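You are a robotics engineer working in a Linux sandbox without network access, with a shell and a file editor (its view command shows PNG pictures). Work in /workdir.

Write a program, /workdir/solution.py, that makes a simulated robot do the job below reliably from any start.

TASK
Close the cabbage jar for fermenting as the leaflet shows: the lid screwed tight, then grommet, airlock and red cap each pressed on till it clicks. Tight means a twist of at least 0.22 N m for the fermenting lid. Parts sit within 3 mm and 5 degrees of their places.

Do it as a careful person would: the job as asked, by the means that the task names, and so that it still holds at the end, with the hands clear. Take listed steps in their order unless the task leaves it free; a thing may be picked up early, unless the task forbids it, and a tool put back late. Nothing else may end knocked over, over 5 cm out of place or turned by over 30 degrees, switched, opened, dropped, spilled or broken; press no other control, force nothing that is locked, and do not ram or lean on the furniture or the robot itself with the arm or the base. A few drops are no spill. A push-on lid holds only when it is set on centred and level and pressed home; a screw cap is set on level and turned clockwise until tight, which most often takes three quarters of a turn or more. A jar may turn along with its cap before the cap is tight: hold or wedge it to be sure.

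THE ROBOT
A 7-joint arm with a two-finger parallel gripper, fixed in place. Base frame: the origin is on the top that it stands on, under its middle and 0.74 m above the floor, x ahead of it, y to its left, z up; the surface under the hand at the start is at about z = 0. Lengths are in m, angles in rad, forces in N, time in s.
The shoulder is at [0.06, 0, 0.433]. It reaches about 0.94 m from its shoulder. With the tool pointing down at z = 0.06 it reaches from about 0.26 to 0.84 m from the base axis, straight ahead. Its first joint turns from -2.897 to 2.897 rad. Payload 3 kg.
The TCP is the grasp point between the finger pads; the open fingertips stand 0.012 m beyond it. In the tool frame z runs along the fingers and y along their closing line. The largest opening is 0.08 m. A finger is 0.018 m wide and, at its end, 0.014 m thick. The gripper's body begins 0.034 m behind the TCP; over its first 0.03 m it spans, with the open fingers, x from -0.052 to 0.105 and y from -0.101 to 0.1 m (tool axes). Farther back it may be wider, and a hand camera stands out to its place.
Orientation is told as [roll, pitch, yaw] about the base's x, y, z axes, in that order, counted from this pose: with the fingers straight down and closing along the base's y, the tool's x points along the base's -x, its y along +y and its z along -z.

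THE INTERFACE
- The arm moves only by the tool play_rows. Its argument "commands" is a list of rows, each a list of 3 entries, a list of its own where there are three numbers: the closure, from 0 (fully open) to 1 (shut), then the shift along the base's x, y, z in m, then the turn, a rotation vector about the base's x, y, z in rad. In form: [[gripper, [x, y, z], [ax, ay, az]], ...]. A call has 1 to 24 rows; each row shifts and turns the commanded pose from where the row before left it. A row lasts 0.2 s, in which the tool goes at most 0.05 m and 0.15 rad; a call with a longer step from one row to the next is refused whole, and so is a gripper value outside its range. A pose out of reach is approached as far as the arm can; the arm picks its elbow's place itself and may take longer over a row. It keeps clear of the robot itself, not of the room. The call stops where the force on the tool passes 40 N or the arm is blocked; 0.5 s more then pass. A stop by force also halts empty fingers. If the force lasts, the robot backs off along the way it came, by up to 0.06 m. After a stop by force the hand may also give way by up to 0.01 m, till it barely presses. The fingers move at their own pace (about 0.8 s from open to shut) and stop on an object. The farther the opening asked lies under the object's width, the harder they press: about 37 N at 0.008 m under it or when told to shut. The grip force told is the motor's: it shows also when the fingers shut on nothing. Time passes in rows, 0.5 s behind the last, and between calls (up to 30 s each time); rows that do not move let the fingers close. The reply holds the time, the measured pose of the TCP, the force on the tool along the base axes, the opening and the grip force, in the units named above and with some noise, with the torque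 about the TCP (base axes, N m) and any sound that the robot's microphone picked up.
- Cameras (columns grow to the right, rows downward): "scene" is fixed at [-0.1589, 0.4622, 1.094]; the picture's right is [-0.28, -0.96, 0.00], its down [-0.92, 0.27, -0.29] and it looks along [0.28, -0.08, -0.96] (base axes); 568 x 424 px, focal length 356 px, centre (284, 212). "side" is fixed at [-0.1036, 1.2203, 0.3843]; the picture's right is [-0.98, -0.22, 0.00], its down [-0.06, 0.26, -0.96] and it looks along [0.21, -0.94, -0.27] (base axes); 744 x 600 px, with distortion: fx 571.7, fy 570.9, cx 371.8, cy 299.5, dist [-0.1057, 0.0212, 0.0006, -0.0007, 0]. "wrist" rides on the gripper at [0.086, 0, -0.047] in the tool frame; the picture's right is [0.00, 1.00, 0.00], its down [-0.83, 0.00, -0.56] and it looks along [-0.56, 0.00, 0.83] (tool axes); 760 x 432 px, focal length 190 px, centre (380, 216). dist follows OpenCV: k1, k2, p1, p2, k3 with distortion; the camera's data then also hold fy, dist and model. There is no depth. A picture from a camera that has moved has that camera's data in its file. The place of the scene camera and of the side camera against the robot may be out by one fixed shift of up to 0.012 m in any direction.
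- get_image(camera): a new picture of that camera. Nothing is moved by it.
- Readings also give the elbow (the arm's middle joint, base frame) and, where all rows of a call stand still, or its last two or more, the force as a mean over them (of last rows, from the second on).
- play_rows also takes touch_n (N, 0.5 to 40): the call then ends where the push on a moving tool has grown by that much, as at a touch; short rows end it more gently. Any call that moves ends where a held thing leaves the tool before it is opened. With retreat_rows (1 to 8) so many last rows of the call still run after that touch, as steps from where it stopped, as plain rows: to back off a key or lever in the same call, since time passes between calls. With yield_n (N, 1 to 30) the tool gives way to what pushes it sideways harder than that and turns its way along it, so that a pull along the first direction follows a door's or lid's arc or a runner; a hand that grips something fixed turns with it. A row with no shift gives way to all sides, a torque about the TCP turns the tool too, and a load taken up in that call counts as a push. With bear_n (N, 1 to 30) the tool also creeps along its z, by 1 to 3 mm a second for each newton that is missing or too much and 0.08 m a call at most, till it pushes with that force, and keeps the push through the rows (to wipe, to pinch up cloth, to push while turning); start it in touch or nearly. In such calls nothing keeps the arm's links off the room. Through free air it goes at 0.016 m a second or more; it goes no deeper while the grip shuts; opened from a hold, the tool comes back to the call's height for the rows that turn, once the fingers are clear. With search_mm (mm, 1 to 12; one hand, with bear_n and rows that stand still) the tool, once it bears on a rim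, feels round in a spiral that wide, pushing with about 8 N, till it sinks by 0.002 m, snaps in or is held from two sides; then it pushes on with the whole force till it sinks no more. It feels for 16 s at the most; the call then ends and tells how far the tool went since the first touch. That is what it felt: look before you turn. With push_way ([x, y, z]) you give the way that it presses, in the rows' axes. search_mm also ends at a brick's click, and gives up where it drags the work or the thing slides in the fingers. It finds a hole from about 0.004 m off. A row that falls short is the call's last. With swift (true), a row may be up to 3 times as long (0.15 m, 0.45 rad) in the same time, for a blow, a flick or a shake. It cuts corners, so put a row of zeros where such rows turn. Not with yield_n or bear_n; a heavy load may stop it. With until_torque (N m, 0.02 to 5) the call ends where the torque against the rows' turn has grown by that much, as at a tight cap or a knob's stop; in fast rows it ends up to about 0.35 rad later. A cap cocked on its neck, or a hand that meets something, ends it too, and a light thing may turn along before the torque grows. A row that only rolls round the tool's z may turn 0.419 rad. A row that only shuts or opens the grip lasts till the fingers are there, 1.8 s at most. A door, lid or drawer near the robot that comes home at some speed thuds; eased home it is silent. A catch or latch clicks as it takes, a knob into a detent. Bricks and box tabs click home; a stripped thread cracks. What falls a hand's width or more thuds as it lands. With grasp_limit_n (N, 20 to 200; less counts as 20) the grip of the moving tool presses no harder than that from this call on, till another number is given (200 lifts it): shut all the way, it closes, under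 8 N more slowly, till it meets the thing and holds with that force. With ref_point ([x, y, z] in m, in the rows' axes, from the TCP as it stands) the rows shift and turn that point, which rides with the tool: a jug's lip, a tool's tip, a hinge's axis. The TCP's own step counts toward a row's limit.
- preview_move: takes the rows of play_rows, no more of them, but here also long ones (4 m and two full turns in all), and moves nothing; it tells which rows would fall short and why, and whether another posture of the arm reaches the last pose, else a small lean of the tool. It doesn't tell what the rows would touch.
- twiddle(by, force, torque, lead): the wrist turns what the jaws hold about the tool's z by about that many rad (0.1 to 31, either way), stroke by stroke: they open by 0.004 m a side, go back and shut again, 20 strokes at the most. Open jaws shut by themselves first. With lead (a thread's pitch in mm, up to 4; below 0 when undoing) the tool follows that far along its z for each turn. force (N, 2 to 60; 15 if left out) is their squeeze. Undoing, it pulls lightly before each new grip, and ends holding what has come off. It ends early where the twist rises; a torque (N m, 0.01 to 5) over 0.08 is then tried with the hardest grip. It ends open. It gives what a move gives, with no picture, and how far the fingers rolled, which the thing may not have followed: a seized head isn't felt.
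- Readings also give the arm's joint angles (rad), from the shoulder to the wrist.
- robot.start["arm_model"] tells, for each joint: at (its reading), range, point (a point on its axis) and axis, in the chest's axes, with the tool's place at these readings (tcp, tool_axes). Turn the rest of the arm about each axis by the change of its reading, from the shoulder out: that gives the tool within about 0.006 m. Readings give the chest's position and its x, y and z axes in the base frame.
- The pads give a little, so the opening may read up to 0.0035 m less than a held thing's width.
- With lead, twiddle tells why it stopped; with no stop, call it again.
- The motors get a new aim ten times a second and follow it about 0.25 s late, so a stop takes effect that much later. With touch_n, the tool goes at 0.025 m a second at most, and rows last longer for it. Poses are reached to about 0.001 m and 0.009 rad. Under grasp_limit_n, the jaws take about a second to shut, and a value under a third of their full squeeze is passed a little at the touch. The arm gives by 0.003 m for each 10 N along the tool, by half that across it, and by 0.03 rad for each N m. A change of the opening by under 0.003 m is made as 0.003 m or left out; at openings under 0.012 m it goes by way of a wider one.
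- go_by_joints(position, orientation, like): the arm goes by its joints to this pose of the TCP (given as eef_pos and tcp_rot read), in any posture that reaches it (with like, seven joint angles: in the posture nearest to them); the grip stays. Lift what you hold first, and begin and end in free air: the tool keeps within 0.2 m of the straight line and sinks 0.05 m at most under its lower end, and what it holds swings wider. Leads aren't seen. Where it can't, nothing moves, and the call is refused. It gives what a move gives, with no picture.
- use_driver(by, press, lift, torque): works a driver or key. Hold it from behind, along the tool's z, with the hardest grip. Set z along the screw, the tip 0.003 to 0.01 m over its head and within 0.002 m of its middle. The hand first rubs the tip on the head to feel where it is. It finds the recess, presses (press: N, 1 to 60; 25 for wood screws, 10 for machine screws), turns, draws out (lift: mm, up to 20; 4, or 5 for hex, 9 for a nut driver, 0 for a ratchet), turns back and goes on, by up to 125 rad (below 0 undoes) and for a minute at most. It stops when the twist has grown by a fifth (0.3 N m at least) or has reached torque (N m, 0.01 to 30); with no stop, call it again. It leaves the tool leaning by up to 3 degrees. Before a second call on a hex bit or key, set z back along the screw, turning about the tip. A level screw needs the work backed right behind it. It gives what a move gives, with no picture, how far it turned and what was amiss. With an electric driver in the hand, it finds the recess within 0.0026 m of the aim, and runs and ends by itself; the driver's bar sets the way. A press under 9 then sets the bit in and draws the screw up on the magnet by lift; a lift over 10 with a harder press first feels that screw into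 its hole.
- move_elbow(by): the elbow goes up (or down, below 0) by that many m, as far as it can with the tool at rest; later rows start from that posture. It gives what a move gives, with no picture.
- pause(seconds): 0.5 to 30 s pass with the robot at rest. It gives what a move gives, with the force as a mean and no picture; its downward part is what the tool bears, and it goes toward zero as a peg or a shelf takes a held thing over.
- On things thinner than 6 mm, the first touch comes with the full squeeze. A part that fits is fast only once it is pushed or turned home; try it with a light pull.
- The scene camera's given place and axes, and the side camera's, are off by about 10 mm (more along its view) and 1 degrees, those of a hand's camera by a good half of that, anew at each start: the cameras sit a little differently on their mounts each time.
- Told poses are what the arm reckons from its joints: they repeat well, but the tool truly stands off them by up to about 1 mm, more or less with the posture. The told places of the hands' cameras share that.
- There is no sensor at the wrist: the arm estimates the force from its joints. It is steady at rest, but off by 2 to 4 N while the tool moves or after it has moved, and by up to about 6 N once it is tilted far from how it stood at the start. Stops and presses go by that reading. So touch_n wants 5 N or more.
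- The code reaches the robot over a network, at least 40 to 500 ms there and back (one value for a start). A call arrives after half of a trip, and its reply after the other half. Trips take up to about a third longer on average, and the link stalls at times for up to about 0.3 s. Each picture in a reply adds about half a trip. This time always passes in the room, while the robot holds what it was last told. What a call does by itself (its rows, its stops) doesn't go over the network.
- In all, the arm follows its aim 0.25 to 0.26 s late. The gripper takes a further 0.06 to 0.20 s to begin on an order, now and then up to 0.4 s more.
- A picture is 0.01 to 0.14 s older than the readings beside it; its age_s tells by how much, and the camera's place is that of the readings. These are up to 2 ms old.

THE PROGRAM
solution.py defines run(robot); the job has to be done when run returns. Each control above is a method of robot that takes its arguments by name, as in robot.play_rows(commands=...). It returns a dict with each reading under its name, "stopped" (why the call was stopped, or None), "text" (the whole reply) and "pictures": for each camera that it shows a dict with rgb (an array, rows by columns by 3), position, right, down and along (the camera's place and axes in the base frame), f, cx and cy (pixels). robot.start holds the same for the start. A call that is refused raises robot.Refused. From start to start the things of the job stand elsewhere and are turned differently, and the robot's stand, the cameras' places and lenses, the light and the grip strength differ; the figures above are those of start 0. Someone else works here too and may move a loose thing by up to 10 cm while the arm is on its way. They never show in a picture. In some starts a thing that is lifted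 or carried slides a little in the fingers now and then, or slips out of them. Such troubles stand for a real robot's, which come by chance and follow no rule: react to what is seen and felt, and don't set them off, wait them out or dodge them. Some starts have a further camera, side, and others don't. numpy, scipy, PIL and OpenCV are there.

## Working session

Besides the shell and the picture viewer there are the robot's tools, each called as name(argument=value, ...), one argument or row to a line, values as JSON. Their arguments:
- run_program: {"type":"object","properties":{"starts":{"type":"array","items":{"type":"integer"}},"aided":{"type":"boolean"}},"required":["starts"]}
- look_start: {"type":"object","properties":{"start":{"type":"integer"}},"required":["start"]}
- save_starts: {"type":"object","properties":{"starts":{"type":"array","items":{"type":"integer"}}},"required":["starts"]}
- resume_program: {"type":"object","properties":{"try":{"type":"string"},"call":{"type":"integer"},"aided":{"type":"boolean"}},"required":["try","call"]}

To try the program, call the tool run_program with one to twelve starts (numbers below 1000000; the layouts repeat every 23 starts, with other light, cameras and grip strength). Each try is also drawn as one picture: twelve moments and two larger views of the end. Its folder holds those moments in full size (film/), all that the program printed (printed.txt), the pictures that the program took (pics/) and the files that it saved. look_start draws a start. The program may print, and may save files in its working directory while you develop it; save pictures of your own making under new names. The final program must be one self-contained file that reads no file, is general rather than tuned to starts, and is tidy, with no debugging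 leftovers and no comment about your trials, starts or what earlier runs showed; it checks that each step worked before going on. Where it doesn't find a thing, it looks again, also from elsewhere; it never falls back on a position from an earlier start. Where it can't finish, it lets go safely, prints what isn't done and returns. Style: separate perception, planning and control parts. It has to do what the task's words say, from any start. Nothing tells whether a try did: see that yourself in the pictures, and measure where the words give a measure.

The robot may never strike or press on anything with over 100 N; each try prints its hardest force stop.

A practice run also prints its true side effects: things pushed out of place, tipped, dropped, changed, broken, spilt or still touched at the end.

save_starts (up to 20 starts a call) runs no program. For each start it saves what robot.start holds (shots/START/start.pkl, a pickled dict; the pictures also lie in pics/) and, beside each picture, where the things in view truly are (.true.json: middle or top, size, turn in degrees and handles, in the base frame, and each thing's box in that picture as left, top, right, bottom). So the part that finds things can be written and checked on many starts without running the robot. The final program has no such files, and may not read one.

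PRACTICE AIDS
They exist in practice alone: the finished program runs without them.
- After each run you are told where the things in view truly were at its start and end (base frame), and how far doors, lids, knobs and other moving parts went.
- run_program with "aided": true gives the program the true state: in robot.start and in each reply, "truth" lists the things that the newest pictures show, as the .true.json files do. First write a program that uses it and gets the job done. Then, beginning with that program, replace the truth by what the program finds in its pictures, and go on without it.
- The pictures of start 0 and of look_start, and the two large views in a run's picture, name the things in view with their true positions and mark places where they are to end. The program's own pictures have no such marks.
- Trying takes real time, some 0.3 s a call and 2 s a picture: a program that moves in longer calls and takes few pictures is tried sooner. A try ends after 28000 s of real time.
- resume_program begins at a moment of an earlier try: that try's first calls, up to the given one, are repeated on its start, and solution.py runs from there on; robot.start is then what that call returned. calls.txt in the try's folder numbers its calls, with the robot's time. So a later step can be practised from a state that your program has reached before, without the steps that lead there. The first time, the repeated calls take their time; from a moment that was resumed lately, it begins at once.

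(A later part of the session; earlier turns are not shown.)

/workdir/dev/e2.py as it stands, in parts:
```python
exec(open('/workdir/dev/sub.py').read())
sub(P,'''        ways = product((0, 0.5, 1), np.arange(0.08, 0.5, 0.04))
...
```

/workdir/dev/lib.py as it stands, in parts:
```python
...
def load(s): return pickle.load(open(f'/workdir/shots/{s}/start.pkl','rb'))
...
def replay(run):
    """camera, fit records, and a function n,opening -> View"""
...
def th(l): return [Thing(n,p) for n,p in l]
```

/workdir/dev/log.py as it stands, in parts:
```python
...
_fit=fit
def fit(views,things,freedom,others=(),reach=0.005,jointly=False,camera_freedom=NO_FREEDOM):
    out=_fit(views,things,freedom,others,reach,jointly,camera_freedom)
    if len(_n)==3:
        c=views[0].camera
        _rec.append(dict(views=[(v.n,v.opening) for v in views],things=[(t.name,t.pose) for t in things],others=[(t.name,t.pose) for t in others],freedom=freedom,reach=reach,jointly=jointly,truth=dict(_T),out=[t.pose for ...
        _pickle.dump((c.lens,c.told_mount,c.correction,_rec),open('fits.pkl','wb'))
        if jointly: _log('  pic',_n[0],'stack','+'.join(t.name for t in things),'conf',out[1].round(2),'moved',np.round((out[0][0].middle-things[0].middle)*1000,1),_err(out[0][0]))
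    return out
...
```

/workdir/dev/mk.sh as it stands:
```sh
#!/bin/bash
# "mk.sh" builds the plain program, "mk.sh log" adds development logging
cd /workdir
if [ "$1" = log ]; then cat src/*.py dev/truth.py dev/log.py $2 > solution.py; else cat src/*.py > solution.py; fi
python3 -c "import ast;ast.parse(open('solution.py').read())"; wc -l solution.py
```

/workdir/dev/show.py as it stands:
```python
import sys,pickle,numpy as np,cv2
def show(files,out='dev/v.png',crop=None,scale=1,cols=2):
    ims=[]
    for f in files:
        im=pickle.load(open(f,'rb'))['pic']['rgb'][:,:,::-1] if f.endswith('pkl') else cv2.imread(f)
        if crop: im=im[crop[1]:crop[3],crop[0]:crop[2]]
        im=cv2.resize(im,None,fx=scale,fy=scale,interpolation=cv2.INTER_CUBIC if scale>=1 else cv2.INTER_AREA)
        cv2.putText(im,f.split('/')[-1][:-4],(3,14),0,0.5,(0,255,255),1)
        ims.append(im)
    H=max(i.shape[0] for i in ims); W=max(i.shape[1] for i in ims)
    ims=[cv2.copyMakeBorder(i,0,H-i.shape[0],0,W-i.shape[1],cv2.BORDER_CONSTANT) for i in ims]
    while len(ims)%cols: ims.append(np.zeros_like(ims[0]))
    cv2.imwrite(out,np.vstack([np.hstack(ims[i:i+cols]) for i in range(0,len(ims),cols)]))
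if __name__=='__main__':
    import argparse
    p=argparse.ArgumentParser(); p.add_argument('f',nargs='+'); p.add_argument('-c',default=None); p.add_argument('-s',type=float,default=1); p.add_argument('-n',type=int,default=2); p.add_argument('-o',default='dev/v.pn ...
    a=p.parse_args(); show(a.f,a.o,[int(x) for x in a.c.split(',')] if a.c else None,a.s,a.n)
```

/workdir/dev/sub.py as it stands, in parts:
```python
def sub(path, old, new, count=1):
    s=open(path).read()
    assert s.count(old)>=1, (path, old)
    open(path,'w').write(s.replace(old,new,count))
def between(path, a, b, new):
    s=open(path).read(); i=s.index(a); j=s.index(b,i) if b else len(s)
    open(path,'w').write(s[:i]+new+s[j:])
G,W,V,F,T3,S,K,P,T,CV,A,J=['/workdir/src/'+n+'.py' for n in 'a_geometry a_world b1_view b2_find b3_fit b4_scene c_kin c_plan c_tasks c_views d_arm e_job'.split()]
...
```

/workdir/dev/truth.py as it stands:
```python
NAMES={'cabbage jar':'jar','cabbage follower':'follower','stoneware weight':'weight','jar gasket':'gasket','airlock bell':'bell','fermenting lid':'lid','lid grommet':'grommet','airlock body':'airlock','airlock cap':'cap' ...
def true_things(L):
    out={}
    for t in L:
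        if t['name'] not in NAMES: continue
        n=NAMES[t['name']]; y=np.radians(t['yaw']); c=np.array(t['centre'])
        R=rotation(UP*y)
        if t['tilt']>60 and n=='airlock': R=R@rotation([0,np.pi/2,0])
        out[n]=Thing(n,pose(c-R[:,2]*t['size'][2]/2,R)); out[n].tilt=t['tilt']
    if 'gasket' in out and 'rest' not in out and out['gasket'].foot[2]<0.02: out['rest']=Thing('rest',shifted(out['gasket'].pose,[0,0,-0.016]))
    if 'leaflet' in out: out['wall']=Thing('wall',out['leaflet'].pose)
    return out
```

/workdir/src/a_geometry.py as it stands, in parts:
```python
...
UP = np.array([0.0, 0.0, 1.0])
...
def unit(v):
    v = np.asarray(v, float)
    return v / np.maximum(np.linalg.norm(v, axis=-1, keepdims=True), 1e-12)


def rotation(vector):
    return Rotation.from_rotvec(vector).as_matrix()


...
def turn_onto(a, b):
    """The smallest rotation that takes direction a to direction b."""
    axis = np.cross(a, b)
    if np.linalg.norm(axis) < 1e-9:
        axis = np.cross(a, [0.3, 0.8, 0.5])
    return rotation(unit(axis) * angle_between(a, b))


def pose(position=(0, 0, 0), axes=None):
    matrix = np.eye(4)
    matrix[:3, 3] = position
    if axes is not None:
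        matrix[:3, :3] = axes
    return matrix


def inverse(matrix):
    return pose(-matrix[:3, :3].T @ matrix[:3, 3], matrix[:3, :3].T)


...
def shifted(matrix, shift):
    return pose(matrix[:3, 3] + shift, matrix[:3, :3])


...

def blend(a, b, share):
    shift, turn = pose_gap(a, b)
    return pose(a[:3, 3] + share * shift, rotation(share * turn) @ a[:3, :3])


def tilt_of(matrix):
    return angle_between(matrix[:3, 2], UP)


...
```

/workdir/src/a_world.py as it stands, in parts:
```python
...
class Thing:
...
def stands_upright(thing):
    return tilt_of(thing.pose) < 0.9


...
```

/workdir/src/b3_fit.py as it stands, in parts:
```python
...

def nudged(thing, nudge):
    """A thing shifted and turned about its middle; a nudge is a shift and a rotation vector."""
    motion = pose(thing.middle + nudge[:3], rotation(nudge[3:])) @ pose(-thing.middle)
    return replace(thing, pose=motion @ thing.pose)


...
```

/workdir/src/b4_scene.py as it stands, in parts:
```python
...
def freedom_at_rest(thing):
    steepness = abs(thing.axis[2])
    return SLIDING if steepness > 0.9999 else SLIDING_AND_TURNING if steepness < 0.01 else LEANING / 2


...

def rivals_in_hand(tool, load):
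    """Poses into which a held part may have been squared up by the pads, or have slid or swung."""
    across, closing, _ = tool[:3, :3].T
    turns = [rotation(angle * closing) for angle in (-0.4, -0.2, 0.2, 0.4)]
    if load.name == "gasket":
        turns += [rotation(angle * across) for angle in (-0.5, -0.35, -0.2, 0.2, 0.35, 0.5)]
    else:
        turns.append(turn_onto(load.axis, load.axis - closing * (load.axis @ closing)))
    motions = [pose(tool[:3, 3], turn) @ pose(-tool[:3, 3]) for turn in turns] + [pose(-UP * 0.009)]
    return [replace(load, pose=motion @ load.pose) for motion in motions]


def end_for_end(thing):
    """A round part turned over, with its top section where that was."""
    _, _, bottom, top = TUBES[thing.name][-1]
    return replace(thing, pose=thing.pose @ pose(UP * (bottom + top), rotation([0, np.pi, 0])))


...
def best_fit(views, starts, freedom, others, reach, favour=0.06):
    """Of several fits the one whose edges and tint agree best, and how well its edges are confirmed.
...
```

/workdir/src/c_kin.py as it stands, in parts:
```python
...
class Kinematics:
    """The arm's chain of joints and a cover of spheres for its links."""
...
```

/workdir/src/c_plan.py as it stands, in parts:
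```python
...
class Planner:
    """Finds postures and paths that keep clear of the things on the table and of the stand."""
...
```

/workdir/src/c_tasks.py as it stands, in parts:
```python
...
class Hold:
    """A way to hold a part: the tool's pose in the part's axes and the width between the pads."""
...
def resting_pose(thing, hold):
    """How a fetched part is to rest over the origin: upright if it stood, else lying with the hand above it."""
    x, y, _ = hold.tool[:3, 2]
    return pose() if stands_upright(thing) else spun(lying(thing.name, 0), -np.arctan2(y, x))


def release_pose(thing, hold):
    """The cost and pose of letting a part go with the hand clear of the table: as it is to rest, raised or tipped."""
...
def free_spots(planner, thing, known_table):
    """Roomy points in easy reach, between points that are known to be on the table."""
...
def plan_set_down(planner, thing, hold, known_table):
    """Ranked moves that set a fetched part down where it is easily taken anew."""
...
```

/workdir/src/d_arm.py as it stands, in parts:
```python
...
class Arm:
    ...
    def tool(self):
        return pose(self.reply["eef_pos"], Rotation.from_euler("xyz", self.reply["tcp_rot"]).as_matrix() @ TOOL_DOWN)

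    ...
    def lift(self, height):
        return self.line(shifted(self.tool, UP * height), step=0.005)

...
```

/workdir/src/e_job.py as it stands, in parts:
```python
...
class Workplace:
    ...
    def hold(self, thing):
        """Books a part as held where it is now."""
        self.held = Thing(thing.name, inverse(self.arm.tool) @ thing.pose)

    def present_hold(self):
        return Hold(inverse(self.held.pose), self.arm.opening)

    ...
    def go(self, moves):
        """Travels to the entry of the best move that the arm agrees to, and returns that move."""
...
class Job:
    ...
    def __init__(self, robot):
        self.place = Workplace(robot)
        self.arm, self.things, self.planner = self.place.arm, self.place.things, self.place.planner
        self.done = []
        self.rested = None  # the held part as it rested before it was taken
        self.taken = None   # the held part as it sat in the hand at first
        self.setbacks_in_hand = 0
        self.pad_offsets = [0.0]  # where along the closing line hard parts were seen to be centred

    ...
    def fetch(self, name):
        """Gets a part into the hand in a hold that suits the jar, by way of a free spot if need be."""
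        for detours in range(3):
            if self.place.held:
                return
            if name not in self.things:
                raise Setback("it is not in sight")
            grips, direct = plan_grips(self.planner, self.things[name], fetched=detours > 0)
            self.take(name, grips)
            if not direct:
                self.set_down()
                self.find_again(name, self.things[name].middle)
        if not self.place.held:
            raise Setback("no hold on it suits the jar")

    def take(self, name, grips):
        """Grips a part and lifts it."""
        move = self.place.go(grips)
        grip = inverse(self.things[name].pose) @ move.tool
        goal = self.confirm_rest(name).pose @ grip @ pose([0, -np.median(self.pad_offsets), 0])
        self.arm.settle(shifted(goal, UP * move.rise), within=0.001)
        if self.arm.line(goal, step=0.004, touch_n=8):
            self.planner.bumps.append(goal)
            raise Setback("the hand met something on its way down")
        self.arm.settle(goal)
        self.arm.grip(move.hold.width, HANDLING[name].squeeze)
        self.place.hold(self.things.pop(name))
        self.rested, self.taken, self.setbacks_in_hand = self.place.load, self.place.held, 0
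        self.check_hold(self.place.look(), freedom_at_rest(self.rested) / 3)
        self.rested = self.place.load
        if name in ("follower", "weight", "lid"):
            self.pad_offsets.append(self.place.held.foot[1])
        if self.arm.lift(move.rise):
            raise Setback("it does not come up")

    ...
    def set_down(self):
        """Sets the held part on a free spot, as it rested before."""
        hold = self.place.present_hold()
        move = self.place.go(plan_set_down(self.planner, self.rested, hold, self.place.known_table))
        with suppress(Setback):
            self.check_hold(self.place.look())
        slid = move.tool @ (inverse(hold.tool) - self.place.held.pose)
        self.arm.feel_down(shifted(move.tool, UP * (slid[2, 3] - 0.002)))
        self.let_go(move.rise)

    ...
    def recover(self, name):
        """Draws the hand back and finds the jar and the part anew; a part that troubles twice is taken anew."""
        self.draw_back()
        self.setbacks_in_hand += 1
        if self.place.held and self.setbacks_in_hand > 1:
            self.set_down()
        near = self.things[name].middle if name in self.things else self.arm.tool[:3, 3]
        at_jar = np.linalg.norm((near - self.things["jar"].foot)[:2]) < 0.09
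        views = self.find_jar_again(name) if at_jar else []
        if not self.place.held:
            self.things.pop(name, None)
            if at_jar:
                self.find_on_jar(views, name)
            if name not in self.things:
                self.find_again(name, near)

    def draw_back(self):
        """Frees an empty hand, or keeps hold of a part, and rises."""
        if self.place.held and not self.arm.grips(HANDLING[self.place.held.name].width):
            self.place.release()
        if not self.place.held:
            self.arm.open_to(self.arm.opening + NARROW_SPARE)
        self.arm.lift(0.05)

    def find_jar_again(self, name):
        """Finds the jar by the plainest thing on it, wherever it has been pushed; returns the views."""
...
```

```bash
cd /workdir && cat dev/ov.py dev/lib.py dev/probe_fall.py dev/pics.sh; HALF=90 SC=3 python3 dev/ov.py 057_start4 airlock 68 69 70
```

```text
# ov.py RUN NAME pic pic ... : overlay of the last fit of NAME in those pictures
exec(open('/workdir/dev/lib.py').read())
cam,rec,view=replay(sys.argv[1]); name=sys.argv[2]; ims=[]
import os
half=int(os.environ.get('HALF',60)); sc=int(os.environ.get('SC',4))
for n in map(int,sys.argv[3:]):
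    rs=[r for r in rec if r['things'][0][0]==name and n in [v[0] for v in r['views']]]
    r=max(rs,key=lambda r:np.nan_to_num(r['conf'][0])); v=view(*[v for v in r['views'] if v[0]==n][0])
    ims.append(overlay(v,[Thing(name,r['out'][0])],half,sc))
tile(ims,3)
import pickle,time,json,glob,sys
for f in sorted(glob.glob('/workdir/src/*.py')): exec(compile(open(f).read(),f,'exec'))
exec(open('/workdir/dev/truth.py').read())
def load(s): return pickle.load(open(f'/workdir/shots/{s}/start.pkl','rb'))
def truths(s):
    T={}
    for k in (s%23,s):
      for f in glob.glob(f'/workdir/shots/{k}/pics/*.true.json'):
        for t in json.load(open(f))['things']: T[t['name']]=t
    return true_things(T.values())

def survey(s):
    d=pickle.load(open(glob.glob(f'/workdir/runs/02[23]_start{s%23+23}/survey.pkl')[0],'rb'))
    S=d['start']; tool=pose(S['eef_pos'],Rotation.from_euler('xyz',S['tcp_rot']).as_matrix()@TOOL_DOWN)
    cam=Camera(S['pictures']['wrist'],tool); V=[]
    for v in d['views']:
        p=dict(v['pic']); p['rgb']=cv2.imdecode(p['rgb'],1); V.append(View(cam,p,0.08))
    return cam,V,true_things(d['truth'].values()),S
def overlay(view,things,half=None,scale=4,centre=None):
    c=view.project(centre if centre is not None else things[0].middle); half=half or 40
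    M=np.array([[scale,0,-scale*(c[0]-half)],[0,scale,-scale*(c[1]-half)]])
    im=np.clip(cv2.warpAffine(view.rgb,M,(2*half*scale,)*2,flags=cv2.INTER_CUBIC),0,255).astype(np.uint8)[:,:,::-1].copy()
    for t in things:
        m=match_edges(view,t,[o for o in things if o is not t],0.0004)
        if m is None: continue
        for p,r,w in zip(view.project(transform(t.pose,m.points)),m.misses(t.pose),m.weights):
            cv2.circle(im,tuple((M@[*p,1]*8).round().astype(int)),9,(0,255,255) if abs(r)<1 and w>.3 else (255,0,255),-1,cv2.LINE_AA,3)
    return im
def tile(ims,cols,out='/workdir/dev/v.png'):
    H=max(i.shape[0] for i in ims); W=max(i.shape[1] for i in ims)
    ims=[cv2.copyMakeBorder(i,0,H-i.shape[0],0,W-i.shape[1],cv2.BORDER_CONSTANT) for i in ims]
    while len(ims)%cols: ims.append(np.zeros_like(ims[0]))
    cv2.imwrite(out,np.vstack([np.hstack(ims[i:i+cols]) for i in range(0,len(ims),cols)]))
def closeups(s):
    d=pickle.load(open(f'/workdir/runs/024_start{s}/survey.pkl','rb'))
    S=d['start']; tool=pose(S['eef_pos'],Rotation.from_euler('xyz',S['tcp_rot']).as_matrix()@TOOL_DOWN)
    cam=Camera(S['pictures']['wrist'],tool); V={}
    for v in d['views']:
        p=dict(v['pic']); p['rgb']=cv2.imdecode(p['rgb'],1); V.setdefault(v['tag'],[]).append(View(cam,p,0.08))
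    W=true_things(d['truth'].values()); N=['lid','follower','cap','bell']
    fit(V['far'],[W[n] for n in N],SLIDING,[W['jar']],0.012,camera_freedom=MOUNT_FREEDOM)
    fit(V['far']+V['lid']+V['follower']+V['cap'],[W[n] for n in N],SLIDING,[W['jar']],0.003,camera_freedom=MOUNT_FREEDOM)
    return cam,V,W

def replay(run):
    """camera, fit records, and a function n,opening -> View"""
    from PIL import Image
    lens,tm,corr,rec=pickle.load(open(f'/workdir/runs/{run}/fits.pkl','rb'))
    cam=Camera.__new__(Camera); cam.lens,cam.told_mount,cam.correction=lens,tm,corr
    files=sorted(glob.glob(f'/workdir/runs/{run}/pics/*_wrist.png'),key=lambda f:int(f.split('/')[-1].split('_')[0]))
    def view(n,opening):
        p=json.load(open(files[n][:-3]+'json')); p['rgb']=np.array(Image.open(files[n]).convert('RGB')); v=View(cam,p,opening); v.n=n; return v
    return cam,rec,view
def th(l): return [Thing(n,p) for n,p in l]
_take=Job.take; _dropped=set()
def _take2(job,name,grips):
    _take(job,name,grips); arm=job.arm
    if name in _dropped or name not in ('grommet','cap','bell','airlock'): return
    _dropped.add(name); rng=np.random.default_rng(int(abs(arm.tool[0,3])*1e5)); big=name in ('follower','weight','gasket','lid')
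    on=[t for n,t in job.things.items() if n in ('block','rest') and 0.33<np.hypot(*t.foot[:2])<0.72]
    if on and rng.uniform()<(0.8 if big else 0.3): spot=on[rng.integers(len(on))].foot*(1,1,0)+heading(rng.uniform(0,6.28))*rng.uniform(0.02,0.06)
    else: spot=free_spots(job.planner,job.rested,job.place.known_table)[0]
    hold=job.place.present_hold(); L=job.rested
    base=pose(UP*(0.10 if big else 0.13),rotation(arm.tool[:3,1]*rng.uniform(0.3,0.6)*rng.choice([-1,1])*(0.3 if big else 1)))@shifted(L.pose,-L.middle)
    mv=job.planner.rank([Move((pose(spot,rotation(UP*a))@base)@hold.tool,0.08,0.0) for a in np.radians(np.arange(0,360,20))],[name])
    if not mv: return
    job.place.go(mv); arm.open_to(arm.opening+0.02); arm.hold(5)
    raise Setback('FORCED DROP')
Job.take=_take2
#!/bin/bash
# pics.sh RUN "n n n" [show options]: the n-th wrist pictures of a run
r=$1; F=($(ls /workdir/runs/$r/pics/*_wrist.png | sort -V)); L=""; for n in $2; do L="$L ${F[$n]}"; done; shift 2; echo $L | xargs -n1 basename | tr '\n' ' '; python3 /workdir/dev/show.py $L "$@"
```

View /workdir/dev/v.png

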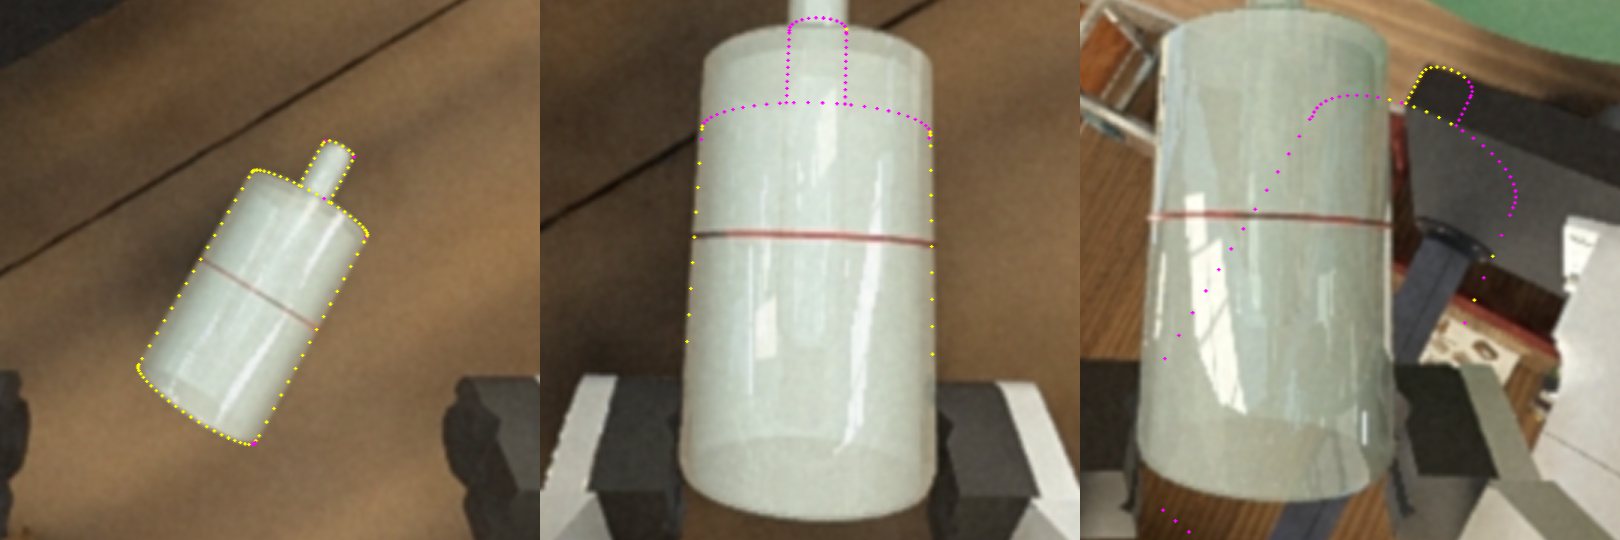

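```bash
cd /workdir && cat src/c_kin.py && cat > /tmp/s4.py <<'E'
exec(open('/workdir/dev/lib.py').read())
cam,rec,view=replay('057_start4')
r=[r for r in rec if r['views'][0][0]==69][0]
v=view(*r['views'][0]); load_=th(r['things'])[0]
things={t.name:t for t in th(r['others'])}
corr,poses=pickle.load(open('/workdir/runs/057_start4/state.pkl','rb'))
things['wall']=Thing('wall',poses['wall'])
S=load(4); P=Planner(Kinematics(S),things)
held=Thing('airlock',inverse(v.tool)@load_.pose); hold=Hold(inverse(held.pose),0.0345)
print(np.round(hold.tool,3))
known=[p[:3,3] for k,p in poses.items() if k!='wall']
t=time.time(); mv=plan_set_down(P,load_,hold,known); print(len(mv),time.time()-t)
print(release_pose(load_,hold))
print(free_spots(P,Thing('airlock',resting_pose(load_,hold)),known))
for m in mv[:5]: print(m.cost,np.round(m.tool[:3,3],3),np.round(m.entry_joints,2))
E
python3 /tmp/s4.py
```

```text
# =============================================================================
# Planning
# =============================================================================

class Kinematics:
    """The arm's chain of joints and a cover of spheres for its links."""

    MARGINS = np.array([0.045, 0.045, 0.045, 0.015, 0.045, 0.045, 0.045])  # kept from the joints' limits

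    def __init__(self, start):
        model = start["arm_model"]
        chest = pose(start["chest position"], Rotation.from_matrix(np.array(start["chest axes"]).T).as_matrix())
        self.reference = np.array(model["at"])
        self.low, self.high = np.array(model["range"]).T
        self.points = transform(chest, model["point"])
        self.axes = unit(np.array(model["axis"]) @ chest[:3, :3].T)
        self.tool = chest @ pose(model["tcp"], Rotation.from_matrix(np.array(model["tool_axes"]).T).as_matrix())
        self.shoulder = self.points[0]
        self.cross = np.array([np.cross(np.eye(3), axis) for axis in self.axes])
        self.cover = self._cover_links()

    def _cover_links(self):
        """Spheres (link, centre, radius) around elbow, forearm and wrist."""
        elbow, wrist, tcp = self.points[3], self.points[4], self.tool[:3, 3]
        across_elbow, forearm, across_wrist, along_tool = self.axes[3:]
        spheres = [(3, elbow + s * across_elbow, 0.065) for s in (-0.05, 0.05)]
        spheres += [(4, wrist - s * forearm, 0.062) for s in (0.22, 0.28, 0.34)]
        spheres += [(4, wrist - s * forearm + 0.08 * across_wrist, 0.048) for s in (0, 0.05, 0.10, 0.15)]
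        spheres += [(5, wrist + s * across_wrist, 0.055) for s in (0, 0.04)]
        spheres += [(5, tcp - s * along_tool, 0.052) for s in (0.17, 0.21, 0.25)]
        links, centres, radii = zip(*spheres)
        return np.array(links), np.array(centres), np.array(radii)

    def links(self, joints):
        """For each row of joint angles, how each link has moved from the reference posture."""
        change = np.atleast_2d(joints) - self.reference
        sine, versine = np.sin(change)[..., None, None], 1 - np.cos(change)[..., None, None]
        steps = np.tile(np.eye(4), change.shape + (1, 1))
        steps[..., :3, :3] += sine * self.cross + versine * (self.cross @ self.cross)
        steps[..., :3, 3] = self.points - np.einsum("njab,jb->nja", steps[..., :3, :3], self.points)
        for joint in range(1, 7):
            steps[:, joint] = steps[:, joint - 1] @ steps[:, joint]
        return steps

    def forward(self, joints):
        return self.links(joints)[:, 6] @ self.tool

    def link_spheres(self, joints):
        index, centres, radii = self.cover
        moved = self.links(joints)[:, index]
        return np.einsum("nsab,sb->nsa", moved[..., :3, :3], centres) + moved[..., :3, 3], radii

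    def solve(self, goals, seeds, rounds=40, settle=0.0, upright=True):
        """Joint angles for many tool poses at once, and how far each one misses (m).

        With settle, the arm's spare freedom keeps it off its limits and, if upright, its elbow up.
        """
        goals = np.reshape(goals, (-1, 4, 4))
        low, high = self.low + self.MARGINS, self.high - self.MARGINS
        joints = np.clip(np.broadcast_to(seeds, (len(goals), 7)), low, high)
        for round_ in range(rounds + 1):
            links = self.links(joints)
            tools = links[:, 6] @ self.tool
            turn = rotation_vector(goals[:, :3, :3] @ tools[:, :3, :3].transpose(0, 2, 1))
            error = np.c_[goals[:, :3, 3] - tools[:, :3, 3], 0.25 * turn]
            miss = np.linalg.norm(error, axis=1)
            if round_ == rounds or (not settle and miss.max() < 1e-5):
                return joints, miss
            axes = np.einsum("njab,jb->nja", links[..., :3, :3], self.axes)
            points = np.einsum("njab,jb->nja", links[..., :3, :3], self.points) + links[..., :3, 3]
            jacobian = np.concatenate([np.cross(axes, tools[:, None, :3, 3] - points), 0.25 * axes], 2)
            wish = np.zeros_like(joints)
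            if settle and round_ < rounds - 6:
                if upright:
                    wish[:, 2] = -joints[:, 2]
                    wish[:, 4] = -0.2 * joints[:, 4]
                wish += 3 * (np.maximum(low + 0.25 - joints, 0) - np.maximum(joints - high + 0.25, 0))
                wish *= settle
            step = self._step(jacobian, error, wish, miss)
            free = ~(((joints <= low) & (step < 0)) | ((joints >= high) & (step > 0)))
            if not free.all():
                step = self._step(jacobian * free[..., None], error, wish * free, miss)
            step *= np.minimum(1, 0.4 / np.maximum(np.abs(step).max(1, keepdims=True), 1e-9))
            joints = np.clip(joints + step, low, high)

    @staticmethod
    def _step(jacobian, error, wish, miss):
        damping = (1e-5 + 0.03 * miss)[:, None, None] * np.eye(6)
        rest = error - np.einsum("nje,nj->ne", jacobian, wish)
        weights = np.linalg.solve(jacobian.transpose(0, 2, 1) @ jacobian + damping, rest[..., None])
        return wish + (jacobian @ weights)[..., 0]

    def natural(self, goals):
        """Elbow-up joint angles for many tool poses, and how far each one misses."""
        goals = np.reshape(goals, (-1, 4, 4))
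        wrists = goals[:, :3, 3] - 0.2 * goals[:, :3, 2] - self.shoulder
        seeds = np.tile([0.0, 0.3, 0.0, 2.1, 0.0, 0.74, 0.0], (len(goals), 1))
        seeds[:, 0] = np.arctan2(wrists[:, 1], wrists[:, 0])
        seeded = self.forward(seeds)
        for seed, start, goal in zip(seeds, seeded, goals):
            left = (turn_onto(start[:3, 2], goal[:3, 2]) @ start[:3, :3]).T @ goal[:3, :3]
            middle = (self.low[6] + self.high[6]) / 2
            seed[6] = middle + (np.arctan2(left[1, 0], left[0, 0]) - middle + np.pi) % (2 * np.pi) - np.pi
        return self.solve(goals, seeds, settle=0.3)

    def slack(self, joints):
        """How far the joint nearest to a limit is from it."""
        return np.minimum(joints - self.low, self.high - joints).min(-1)


[[-0.711  0.005  0.703 -0.005]
 [-0.349  0.866 -0.358  0.003]
 [-0.61  -0.5   -0.614  0.068]
 [ 0.     0.     0.     1.   ]]
0 0.8421785831451416
(0.8415467227536608, array([[ 1.97823296e-16, -1.00845179e-16,  1.00000000e+00,
        -3.90000000e-02],
       [ 4.54166311e-01,  8.90916922e-01,  0.00000000e+00,
         0.00000000e+00],
       [-8.90916922e-01,  4.54166311e-01,  2.22044605e-16,
         2.06051557e-02],
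       [ 0.00000000e+00,  0.00000000e+00,  0.00000000e+00,
         1.00000000e+00]]))
[array([0.28, 0.38, 0.  ]), array([ 0.44, -0.18,  0.  ]), array([0.3 , 0.32, 0.  ]), array([ 0.44, -0.1 ,  0.  ]), array([ 0.46, -0.04,  0.  ]), array([ 0.38, -0.2 ,  0.  ]), array([0.24, 0.3 , 0.  ]), array([ 0.38, -0.12,  0.  ])]
```

```bash
cd /workdir && cat > /tmp/e.py <<'E'
exec(open('/workdir/dev/sub.py').read())
between(S,'def rivals_in_hand(','def end_for_end(','''def turned_about(thing, point, turn):
    return replace(thing, pose=pose(point, turn) @ pose(-point) @ thing.pose)


def squared_up(load, tool):
    """A part as the closing pads leave it: across their closing line, or along it."""
    closing = tool[:3, 1]
    along = closing * (load.axis @ closing)
    axis = along if np.linalg.norm(along) > 0.8 else load.axis - along
    return turned_about(load, tool[:3, 3], turn_onto(load.axis, axis))


def rivals_in_hand(tool, load):
    """Poses into which a held part may have swung or slid."""
    across, closing, _ = tool[:3, :3].T
    turns = [angle * closing for angle in (-0.4, -0.2, 0.2, 0.4)]
    slides = [-0.009 * UP]
    if load.name == "gasket":
        turns += [angle * across for angle in (-0.5, -0.35, -0.2, 0.2, 0.35, 0.5)]
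    elif not stands_upright(load):
        slides += [way * load.axis for way in (-0.018, -0.009, 0.009, 0.018)]
    return ([turned_about(load, tool[:3, 3], rotation(turn)) for turn in turns]
            + [replace(load, pose=shifted(load.pose, slide)) for slide in slides])


''')
sub(T3,'''    motion = pose(thing.middle + nudge[:3], rotation(nudge[3:])) @ pose(-thing.middle)
    return replace(thing, pose=motion @ thing.pose)''','''    motion = pose(thing.middle + nudge[:3], rotation(nudge[3:])) @ pose(-thing.middle)
    return replace(thing, pose=motion @ thing.pose)''')
sub(J,'''        self.rested = None  # the held part as it rested before it was taken
        self.taken = None   # the held part as it sat in the hand at first
        self.setbacks_in_hand = 0
''','''        self.pick = None    # the move with which the held part was taken
        self.rested = None  # the held part as it rested then
        self.taken = None   # the held part as it sat in the hand at first
        self.patience = 0   # how many more setbacks its hold is worth
''')
sub(J,'''            self.take(name, grips)
''','''            self.patience = 1 if direct else 0
            self.take(name, grips)
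''')
sub(J,'''        move = self.place.go(grips)
        grip =''','''        self.pick = move = self.place.go(grips)
        grip =''')
sub(J,'''        self.place.hold(self.things.pop(name))
        self.rested, self.taken, self.setbacks_in_hand = self.place.load, self.place.held, 0
''','''        self.place.hold(squared_up(self.things.pop(name), self.arm.tool))
        self.rested, self.taken = self.place.load, self.place.held
''')
sub(J,'''        """Sets the held part on a free spot, as it rested before."""
        hold = self.place.present_hold()
        move = self.place.go(plan_set_down(self.planner, self.rested, hold, self.place.known_table))
''','''        """Sets the held part down as it rested before: on a free spot, or else where it came from."""
        hold = self.place.present_hold()
        move = self.place.go(plan_set_down(self.planner, self.rested, hold, self.place.known_table) or [self.pick])
''')
sub(J,'''        self.setbacks_in_hand += 1
        if self.place.held and self.setbacks_in_hand > 1:
''','''        self.patience -= 1
        if self.place.held and self.patience < 0:
''')
sub(J,'''        self.arm.lift(0.05)

    def find_jar''','''        self.arm.lift(np.clip(0.36 - self.arm.tool[2, 3], 0, 0.05))

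    def find_jar''')
between(G,'def blend(','def tilt_of(','')
E
python3 /tmp/e.py; grep -n "blend" src/* dev/*.py | head; cat dev/sub.py; cat > /tmp/s4.py <<'E'
exec(open('/workdir/dev/lib.py').read())
cam,rec,view=replay('057_start4')
r=[r for r in rec if r['views'][0][0]==69][0]
v=view(*r['views'][0]); L=squared_up(th(r['things'])[0],v.tool)
others=th(r['others'])
for starts in ([L],[L]+rivals_in_hand(v.tool,L)):
    t,c=best_fit([v],starts,freedom_at_rest(L)/3,others,0.006); print(c,(t.middle-r['truth']['airlock']['centre'])*1000)
things={t.name:t for t in th(r['others'])}
corr,poses=pickle.load(open('/workdir/runs/057_start4/state.pkl','rb'))
things['wall']=Thing('wall',poses['wall'])
S=load(4); P=Planner(Kinematics(S),things)
for L in (L,t):
    held=Thing('airlock',inverse(v.tool)@L.pose); hold=Hold(inverse(held.pose),0.0345)
    known=[p[:3,3] for k,p in poses.items() if k!='wall']
    t0=time.time(); mv=plan_set_down(P,L,hold,known); print(len(mv),time.time()-t0,mv[0].cost,abs(L.axis[2]))
E
python3 /tmp/s4.py
```

```text
def sub(path, old, new, count=1):
    s=open(path).read()
    assert s.count(old)>=1, (path, old)
    open(path,'w').write(s.replace(old,new,count))
def between(path, a, b, new):
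    s=open(path).read(); i=s.index(a); j=s.index(b,i) if b else len(s)
    open(path,'w').write(s[:i]+new+s[j:])
G,W,V,F,T3,S,K,P,T,CV,A,J=['/workdir/src/'+n+'.py' for n in 'a_geometry a_world b1_view b2_find b3_fit b4_scene c_kin c_plan c_tasks c_views d_arm e_job'.split()]
L='/workdir/dev/log.py'
0.2607647053246359 [ 9.66791443 -5.94199531 -0.12713909]
0.8444255754059437 [-0.10559113  0.63531853 -0.10364789]
10 1.2027230262756348 0.04074269819827663 0.0026101326213915786
10 1.1712775230407715 0.15149986945182167 0.0026101326213915786
```

```bash
cd /workdir && cat > /tmp/e.py <<'E'
exec(open('/workdir/dev/sub.py').read())
between(S,'def squared_up(','def rivals_in_hand(','''def squared_up(load, tool):
    """A gripped part as the closing pads leave it: if it lay askew to them, they turn it on the table."""
    if not 0.1 < abs(load.axis @ tool[:3, 1]) < 0.8:
        return load
    closing = unit(tool[:3, 1] * (1, 1, 0))
    return turned_about(load, tool[:3, 3], turn_onto(load.axis, load.axis - closing * (load.axis @ closing)))


''')
# turned_about belongs with the fitting helpers
between(S,'def turned_about(','def squared_up(','')
between(T3,'def nudged(','def fit(','''def turned_about(thing, point, turn):
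    return replace(thing, pose=pose(point, turn) @ pose(-point) @ thing.pose)


def nudged(thing, nudge):
    """A thing shifted and turned about its middle; a nudge is a shift and a rotation vector."""
    motion = pose(thing.middle + nudge[:3], rotation(nudge[3:])) @ pose(-thing.middle)
    return replace(thing, pose=motion @ thing.pose)


''')
E
python3 /tmp/e.py; python3 /tmp/s4.py; dev/mk.sh log; cat dev/sum.py
```

```text
0.2426308937443113 [ 9.60265994 -5.92575474 -0.2       ]
0.8543676229623648 [-0.12031342  0.6433425  -0.2       ]
10 1.1437265872955322 0.03827378477252615 2.27123117934165e-16
10 1.1928982734680176 0.1507536582137004 2.27123117934165e-16
2043 solution.py
import sys,glob,re
for d in sorted(glob.glob(f'/workdir/runs/{sys.argv[1]}_start*'),key=lambda x:int(x.split('start')[1])):
    t=open(d+'/printed.txt').read().splitlines()
    print(d.split('/')[-1], '|', ' | '.join(l.strip()[:70] for l in t if re.match(r'(\w+: |Stopped|The jar|Traceback|\w*Error|pics|reseat)',l) or 'REFUSED' in l or '40 N' in l or 'thud' in l or 'crack' in l or 'pop' in l))
```

run_program(
  starts=[4,46,51,52,53,54,55,56,57,58,60,61],
  aided=true,
)

```text
start 4: the program ran to its end; ended at 1068 s after 558 calls; force stops 0; side effects: none; picture: runs/058_start4/film.png
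truly, at the start (base frame, m): cabbage jar middle [0.424, 0.144, 0.075], turned 98.0 degrees; cabbage follower middle [0.197, 0.18, 0.023], turned -114.0 degrees; stoneware weight middle [0.251, 0.387, 0.014], turned -7.0 degrees; jar gasket middle [0.473, 0.382, 0.018], turned -70.0 degrees; airlock bell middle [0.223, -0.32, 0.018], turned 30.0 degrees; fermenting lid middle [0.407, -0.058, 0.019], turned 52.0 degrees; lid grommet middle [0.368, -0.192, 0.009], turned -51.0 degrees; airlock body middle [0.21, 0.044, 0.018], turned -62.0 degrees; airlock cap middle [0.286, -0.247, 0.006], turned 24.0 degrees; airlock block middle [0.26, -0.11, 0.012], turned -90.0 degrees; sauerkraut leaflet middle [0.644, -0.053, 0.133], turned -89.0 degrees
truly, at the end (base frame, m): cabbage jar middle [0.423, 0.144, 0.075], turned 95.0 degrees; cabbage follower middle [0.423, 0.144, 0.115], turned 116.0 degrees; stoneware weight middle [0.424, 0.145, 0.111], turned 59.0 degrees; jar gasket middle [0.422, 0.145, 0.132], turned 18.0 degrees; airlock bell middle [0.424, 0.146, 0.208], turned 160.0 degrees; fermenting lid middle [0.423, 0.144, 0.153], turned 59.0 degrees; lid grommet middle [0.423, 0.144, 0.171], turned 87.0 degrees; airlock body middle [0.423, 0.144, 0.201], turned 44.0 degrees; airlock cap middle [0.423, 0.144, 0.239], turned 115.0 degrees; sauerkraut leaflet middle [0.644, -0.053, 0.133], turned -89.0 degrees
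lt 0/0 w 0.0407
  pic 75 stack airlock conf [0.63] moved [ 0.  -0.3  0. ] err [-0.3 -0.4  0. ] tilt 0/0
let_go t 1027.1 [0.4228 0.1432 0.2507]
inspect cap t 1030.5 [0.4229 0.1426 0.277 ]
  pic 77 fit cap 1 conf 0.84 moved [-0.3  1.  -1.4] err [-0.6  0.6 -1.4] tilt 1/0 w 0.0796
press_home cap t 1041.1 [0.4227 0.1438 0.3049]
   HEARD snap t 1053.6 [0.4229, 0.1437, 0.2565] [1.1, -0.3, 3.5]
   stop t 1053.6 [0.4229, 0.1437, 0.2565] [1.1, -0.3, 3.5] stopped in row 8: the force on the tool changed by as much as was aske
The jar is closed.
withdraw t 1055.6 [0.423  0.1436 0.2862]
pics 77 calls 481
                                                                                                                                                                                                                                                                                                                                                                                                                                                                                                                                                                                                                                                                                                                                                                                                                                                                                                                                                                                                                                                                                                                                                                                                                                                                                                                                                                                                                                                                                                                                                                                                                                                                                                                                                                                                                                                                          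                                                                                                  .

start 46: the program ran to its end; ended at 1110 s after 622 calls; force stops 0; side effects: none; picture: runs/058_start46/film.png
truly, at the start (base frame, m): cabbage jar middle [0.301, 0.401, 0.075], turned 179.0 degrees; cabbage follower middle [0.205, 0.611, 0.023], turned 84.0 degrees; stoneware weight middle [-0.009, 0.607, 0.014], turned -89.0 degrees; jar gasket middle [0.4, 0.6, 0.018], turned -111.0 degrees; airlock bell middle [0.295, -0.019, 0.018], turned 96.0 degrees; fermenting lid middle [0.376, 0.231, 0.019], turned -98.0 degrees; lid grommet middle [0.155, 0.397, 0.009], turned -143.0 degrees; airlock body middle [0.192, -0.027, 0.018], turned 5.0 degrees; airlock cap middle [0.155, 0.293, 0.006], turned -43.0 degrees
truly, at the end (base frame, m): cabbage jar middle [0.301, 0.401, 0.075], turned 176.0 degrees; cabbage follower middle [0.301, 0.401, 0.115], turned 132.0 degrees; stoneware weight middle [0.301, 0.402, 0.111], turned 158.0 degrees; jar gasket middle [0.301, 0.4, 0.132], turned -42.0 degrees; airlock bell middle [0.3, 0.401, 0.208], turned 166.0 degrees; fermenting lid middle [0.301, 0.401, 0.153], turned -81.0 degrees; lid grommet middle [0.301, 0.401, 0.171], turned -91.0 degrees; airlock body middle [0.301, 0.401, 0.201], turned -168.0 degrees; airlock cap middle [0.301, 0.401, 0.239], turned 110.0 degrees; airlock block middle [0.21, 0.14, 0.012], turned -90.0 degrees
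ilt 0/0 w 0.0408
  pic 89 stack airlock conf [0.76] moved [-0.2  0.2  0. ] err [0.1 1.1 0. ] tilt 0/0
let_go t 1066.5 [0.3021 0.4021 0.2504]
inspect cap t 1069.8 [0.3019 0.4019 0.2762]
  pic 91 fit cap 1 conf 0.80 moved [ 0.1 -1.  -0.3] err [ 0.2  0.2 -0.3] tilt 1/0 w 0.0798
press_home cap t 1080.8 [0.3012 0.4021 0.305 ]
   HEARD snap t 1098.2 [0.3011, 0.4026, 0.2568] [-0.2, -1.6, 1.5]
   stop t 1098.2 [0.3011, 0.4026, 0.2568] [-0.2, -1.6, 1.5] stopped in row 10: the force on the tool changed by as much as was ask
The jar is closed.
withdraw t 1100.4 [0.3013 0.4025 0.2867]
pics 91 calls 531
                                                                                                                                                                                                                                                                                                                                                                                                                                                                                                                                                                                                                                                                                                                                                                                                                                                                                                                                                                                                                                                                                                                                                                                                                                                                                                                                                                                                                                                                                                                                                                                                                                                                                                                                                                                                                                                                          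                                                                                                  .

start 51: the program ran to its end; ended at 968 s after 643 calls; force stops 0; side effects: none; picture: runs/058_start51/film.png
truly, at the start (base frame, m): cabbage jar middle [0.62, 0.17, 0.075], turned -168.0 degrees; cabbage follower middle [0.471, 0.341, 0.023], turned -49.0 degrees; stoneware weight middle [0.665, 0.456, 0.014], turned -7.0 degrees; jar gasket middle [0.795, 0.324, 0.018], turned -152.0 degrees; airlock bell middle [0.391, 0.084, 0.018], turned 77.0 degrees; fermenting lid middle [0.502, 0.015, 0.019], turned -132.0 degrees; lid grommet middle [0.342, -0.048, 0.009], turned 130.0 degrees; airlock body middle [0.218, 0.046, 0.018], turned -24.0 degrees; airlock cap middle [0.424, -0.163, 0.006], turned -123.0 degrees; sauerkraut leaflet middle [0.572, -0.256, 0.133], turned -145.0 degrees; airlock block middle [0.277, 0.163, 0.012], turned -120.0 degrees
truly, at the end (base frame, m): cabbage jar middle [0.62, 0.169, 0.075], turned -176.0 degrees; cabbage follower middle [0.619, 0.17, 0.115], turned -85.0 degrees; stoneware weight middle [0.62, 0.17, 0.111], turned 139.0 degrees; jar gasket middle [0.619, 0.169, 0.132], turned -6.0 degrees; airlock bell middle [0.62, 0.171, 0.208], turned -107.0 degrees; fermenting lid middle [0.62, 0.169, 0.153], turned 51.0 degrees; lid grommet middle [0.62, 0.169, 0.171], turned 160.0 degrees; airlock body middle [0.62, 0.169, 0.201], turned 24.0 degrees; airlock cap middle [0.62, 0.169, 0.237], turned 27.0 degrees; airlock block middle [0.277, 0.163, 0.012], turned -120.0 degrees
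6 [0.6201 0.1697 0.2753]
  pic 86 fit cap 1 conf 0.82 moved [-0.7 -1.2 -0.4] err [ 0.   1.3 -0.4] tilt 1/0 w 0.0799
press_home cap t 931.2 [0.6208 0.1712 0.3045]
   stop t 942.0 [0.6213, 0.1721, 0.2574] [0.4, -1.2, 1.7] stopped in row 9: the force on the tool changed by as much as was aske
   HEARD snap t 952.3 [0.6208, 0.1722, 0.2562] [1.2, -1.1, 11.0]
   press 0.1(+0,-1,1) 0.2(-0,-1,3) 0.3(+1,-2,5) 0.3(-0,-1,5) 0.4(+0,-0,7) 0.5(-0,-2,9) 0.5(-0,-1,11) 0.5(+0,-2,11) 1.2(+1,-1,11) 1.1(-0,-1,6) 0.3(+1,-1,1) catches 3
The jar is closed.
withdraw t 956.6 [0.6209 0.1716 0.2872]
pics 86 calls 557
                                                                                                                                                                                                                                                                                                                                                                                                                                                                                                                                                                                                                                                                                                                                                                                                                                                                                                                                                                                                                                                                                                                                                                                                                                                                                                                                                                                                                                                                                                                                                                                                                                                                                                                                                                                                                                                                          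                                                                                                  .

start 52: the program ran to its end; ended at 853 s after 515 calls; force stops 0; side effects: none; picture: runs/058_start52/film.png
truly, at the start (base frame, m): cabbage jar middle [0.43, 0.543, 0.075], turned 108.0 degrees; cabbage follower middle [0.166, 0.58, 0.023], turned 160.0 degrees; stoneware weight middle [0.192, 0.804, 0.014], turned -120.0 degrees; jar gasket middle [0.369, 0.743, 0.018], turned -90.0 degrees; airlock bell middle [0.26, 0.136, 0.018], turned -154.0 degrees; fermenting lid middle [0.392, 0.268, 0.019], turned 101.0 degrees; lid grommet middle [0.276, 0.564, 0.009], turned -154.0 degrees; airlock body middle [0.206, 0.411, 0.018], turned 28.0 degrees; airlock cap middle [0.45, 0.084, 0.006], turned -38.0 degrees; sauerkraut leaflet middle [0.614, 0.205, 0.133], turned -93.0 degrees; airlock block middle [0.26, 0.29, 0.012], turned -90.0 degrees
truly, at the end (base frame, m): cabbage jar middle [0.43, 0.543, 0.075], turned 102.0 degrees; cabbage follower middle [0.43, 0.543, 0.115], turned -166.0 degrees; stoneware weight middle [0.431, 0.543, 0.111], turned -176.0 degrees; jar gasket middle [0.43, 0.542, 0.132], turned -132.0 degrees; airlock bell middle [0.428, 0.541, 0.208], turned -127.0 degrees; fermenting lid middle [0.43, 0.543, 0.153], turned -5.0 degrees; lid grommet middle [0.43, 0.543, 0.171], turned -79.0 degrees; airlock body middle [0.43, 0.543, 0.201], turned 148.0 degrees; airlock cap middle [0.43, 0.543, 0.237], turned -18.0 degrees; airlock block middle [0.26, 0.29, 0.012], turned -90.0 degrees
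 [0.4317 0.545  0.275 ]
  pic 68 fit cap 1 conf 0.81 moved [-1.1 -1.8  0.4] err [ 1.8 -0.7  1.4] tilt 3/0 w 0.0800
press_home cap t 815.2 [0.4325 0.544  0.3051]
   stop t 826.8 [0.432, 0.5446, 0.2569] [-0.3, -0.9, 1.2] stopped in row 9: the force on the tool changed by as much as was aske
   HEARD snap t 838.4 [0.4323, 0.5445, 0.2556] [-1.0, -0.3, 10.4]
   press 0.0(-1,-0,1) 0.1(+0,-0,3) 0.2(-0,-1,5) 0.2(-0,-1,5) 0.1(+1,-0,6) 0.2(-1,-1,8) 0.3(-0,-0,10) 0.3(-0,-0,10) 1.3(-1,+1,10) 1.2(+2,+1,5) 0.6(+0,-0,0) catches 3
The jar is closed.
withdraw t 843.1 [0.4318 0.5438 0.2872]
pics 68 calls 447
                                                                                                                                                                                                                                                                                                                                                                                                                                                                                                                                                                                                                                                                                                                                                                                                                                                                                                                                                                                                                                                                                                                                                                                                                                                                                                                                                                                                                                                                                                                                                                                                                                                                                                                                                                                                                                                                          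                                                                                                  .

start 53: the program ran to its end; ended at 993 s after 642 calls; force stops 0; side effects: none; picture: runs/058_start53/film.png
truly, at the start (base frame, m): cabbage jar middle [0.425, 0.15, 0.075], turned -111.0 degrees; cabbage follower middle [0.224, 0.053, 0.023], turned 171.0 degrees; stoneware weight middle [0.029, 0.403, 0.014], turned -121.0 degrees; jar gasket middle [0.3, 0.406, 0.018], turned -29.0 degrees; airlock bell middle [0.442, -0.204, 0.018], turned -126.0 degrees; fermenting lid middle [0.575, 0.022, 0.019], turned -35.0 degrees; lid grommet middle [0.356, -0.083, 0.009], turned 0.0 degrees; airlock body middle [0.709, -0.207, 0.018], turned 122.0 degrees; airlock cap middle [0.665, -0.086, 0.006], turned -140.0 degrees; airlock block middle [0.474, -0.106, 0.012], turned -45.0 degrees; sauerkraut leaflet middle [0.818, 0.057, 0.133], turned -44.0 degrees
truly, at the end (base frame, m): cabbage jar middle [0.425, 0.149, 0.075], turned -116.0 degrees; cabbage follower middle [0.424, 0.149, 0.115], turned -60.0 degrees; stoneware weight middle [0.424, 0.149, 0.111], turned 24.0 degrees; jar gasket middle [0.425, 0.149, 0.132], turned 16.0 degrees; airlock bell middle [0.427, 0.151, 0.208], turned -157.0 degrees; fermenting lid middle [0.425, 0.149, 0.153], turned -61.0 degrees; lid grommet middle [0.425, 0.149, 0.171], turned -174.0 degrees; airlock body middle [0.425, 0.149, 0.201], turned 38.0 degrees; airlock cap middle [0.425, 0.149, 0.239], turned -121.0 degrees; airlock block middle [0.474, -0.106, 0.012], turned -45.0 degrees
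0.7] tilt 0/0 w 0.0410
  pic 91 stack airlock conf [0.67] moved [-0.  -0.2  0. ] err [0.  0.3 0. ] tilt 0/0
let_go t 959.8 [0.4243 0.1494 0.2506]
inspect cap t 962.7 [0.4243 0.1493 0.2772]
  pic 93 fit cap 1 conf 0.81 moved [-0.6  0.1 -1.7] err [-0.6  0.3 -1.7] tilt 1/0 w 0.0802
press_home cap t 971.4 [0.4243 0.1496 0.3046]
   HEARD snap t 984.6 [0.4257, 0.1496, 0.2565] [-0.5, -1.1, 0.9]
   stop t 984.6 [0.4257, 0.1496, 0.2565] [-0.5, -1.1, 0.9] stopped in row 9: the force on the tool changed by as much as was aske
The jar is closed.
withdraw t 986.4 [0.4249 0.1496 0.2863]
pics 93 calls 549
                                                                                                                                                                                                                                                                                                                                                                                                                                                                                                                                                                                                                                                                                                                                                                                                                                                                                                                                                                                                                                                                                                                                                                                                                                                                                                                                                                                                                                                                                                                                                                                                                                                                                                                                                                                                                                                                          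                                                                                                  .

start 54: the program ran to its end; ended at 982 s after 476 calls; force stops 0; side effects: none; picture: runs/058_start54/film.png
truly, at the start (base frame, m): cabbage jar middle [0.312, 0.211, 0.075], turned -96.0 degrees; cabbage follower middle [0.111, 0.304, 0.023], turned -75.0 degrees; stoneware weight middle [0.266, 0.59, 0.014], turned -105.0 degrees; jar gasket middle [0.424, 0.464, 0.018], turned -84.0 degrees; airlock bell middle [0.281, -0.156, 0.018], turned 53.0 degrees; fermenting lid middle [0.377, 0.035, 0.019], turned -95.0 degrees; lid grommet middle [0.22, -0.211, 0.009], turned -138.0 degrees; airlock body middle [0.452, 0.205, 0.018], turned -119.0 degrees; airlock cap middle [0.434, -0.127, 0.006], turned -17.0 degrees; gasket rest middle [0.424, 0.464, 0.008], turned -84.0 degrees
truly, at the end (base frame, m): cabbage jar middle [0.309, 0.211, 0.075], turned -113.0 degrees; cabbage follower middle [0.31, 0.211, 0.115], turned -131.0 degrees; stoneware weight middle [0.31, 0.211, 0.111], turned -151.0 degrees; jar gasket middle [0.309, 0.211, 0.132], turned -78.0 degrees; airlock bell middle [0.309, 0.211, 0.208], turned 133.0 degrees; fermenting lid middle [0.309, 0.211, 0.153], turned 108.0 degrees; lid grommet middle [0.309, 0.211, 0.171], turned -43.0 degrees; airlock body middle [0.309, 0.211, 0.201], turned 47.0 degrees; airlock cap middle [0.31, 0.211, 0.238], turned 42.0 degrees; airlock block middle [0.26, -0.01, 0.012], turned -90.0 degrees
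] tilt 0/0 w 0.0412
  pic 66 stack airlock conf [0.76] moved [ 0.1 -0.1  0. ] err [-0.6 -1.4  0. ] tilt 0/0
let_go t 924.2 [0.3088 0.2099 0.2507]
inspect cap t 927.8 [0.3075 0.2096 0.2767]
  pic 68 fit cap 1 conf 0.86 moved [ 0.4  1.  -1. ] err [-0.2 -0.5  0. ] tilt 1/0 w 0.0800
press_home cap t 948.9 [0.3084 0.2099 0.305 ]
   HEARD snap t 966.5 [0.3087, 0.2097, 0.2568] [1.0, -0.1, -0.2]
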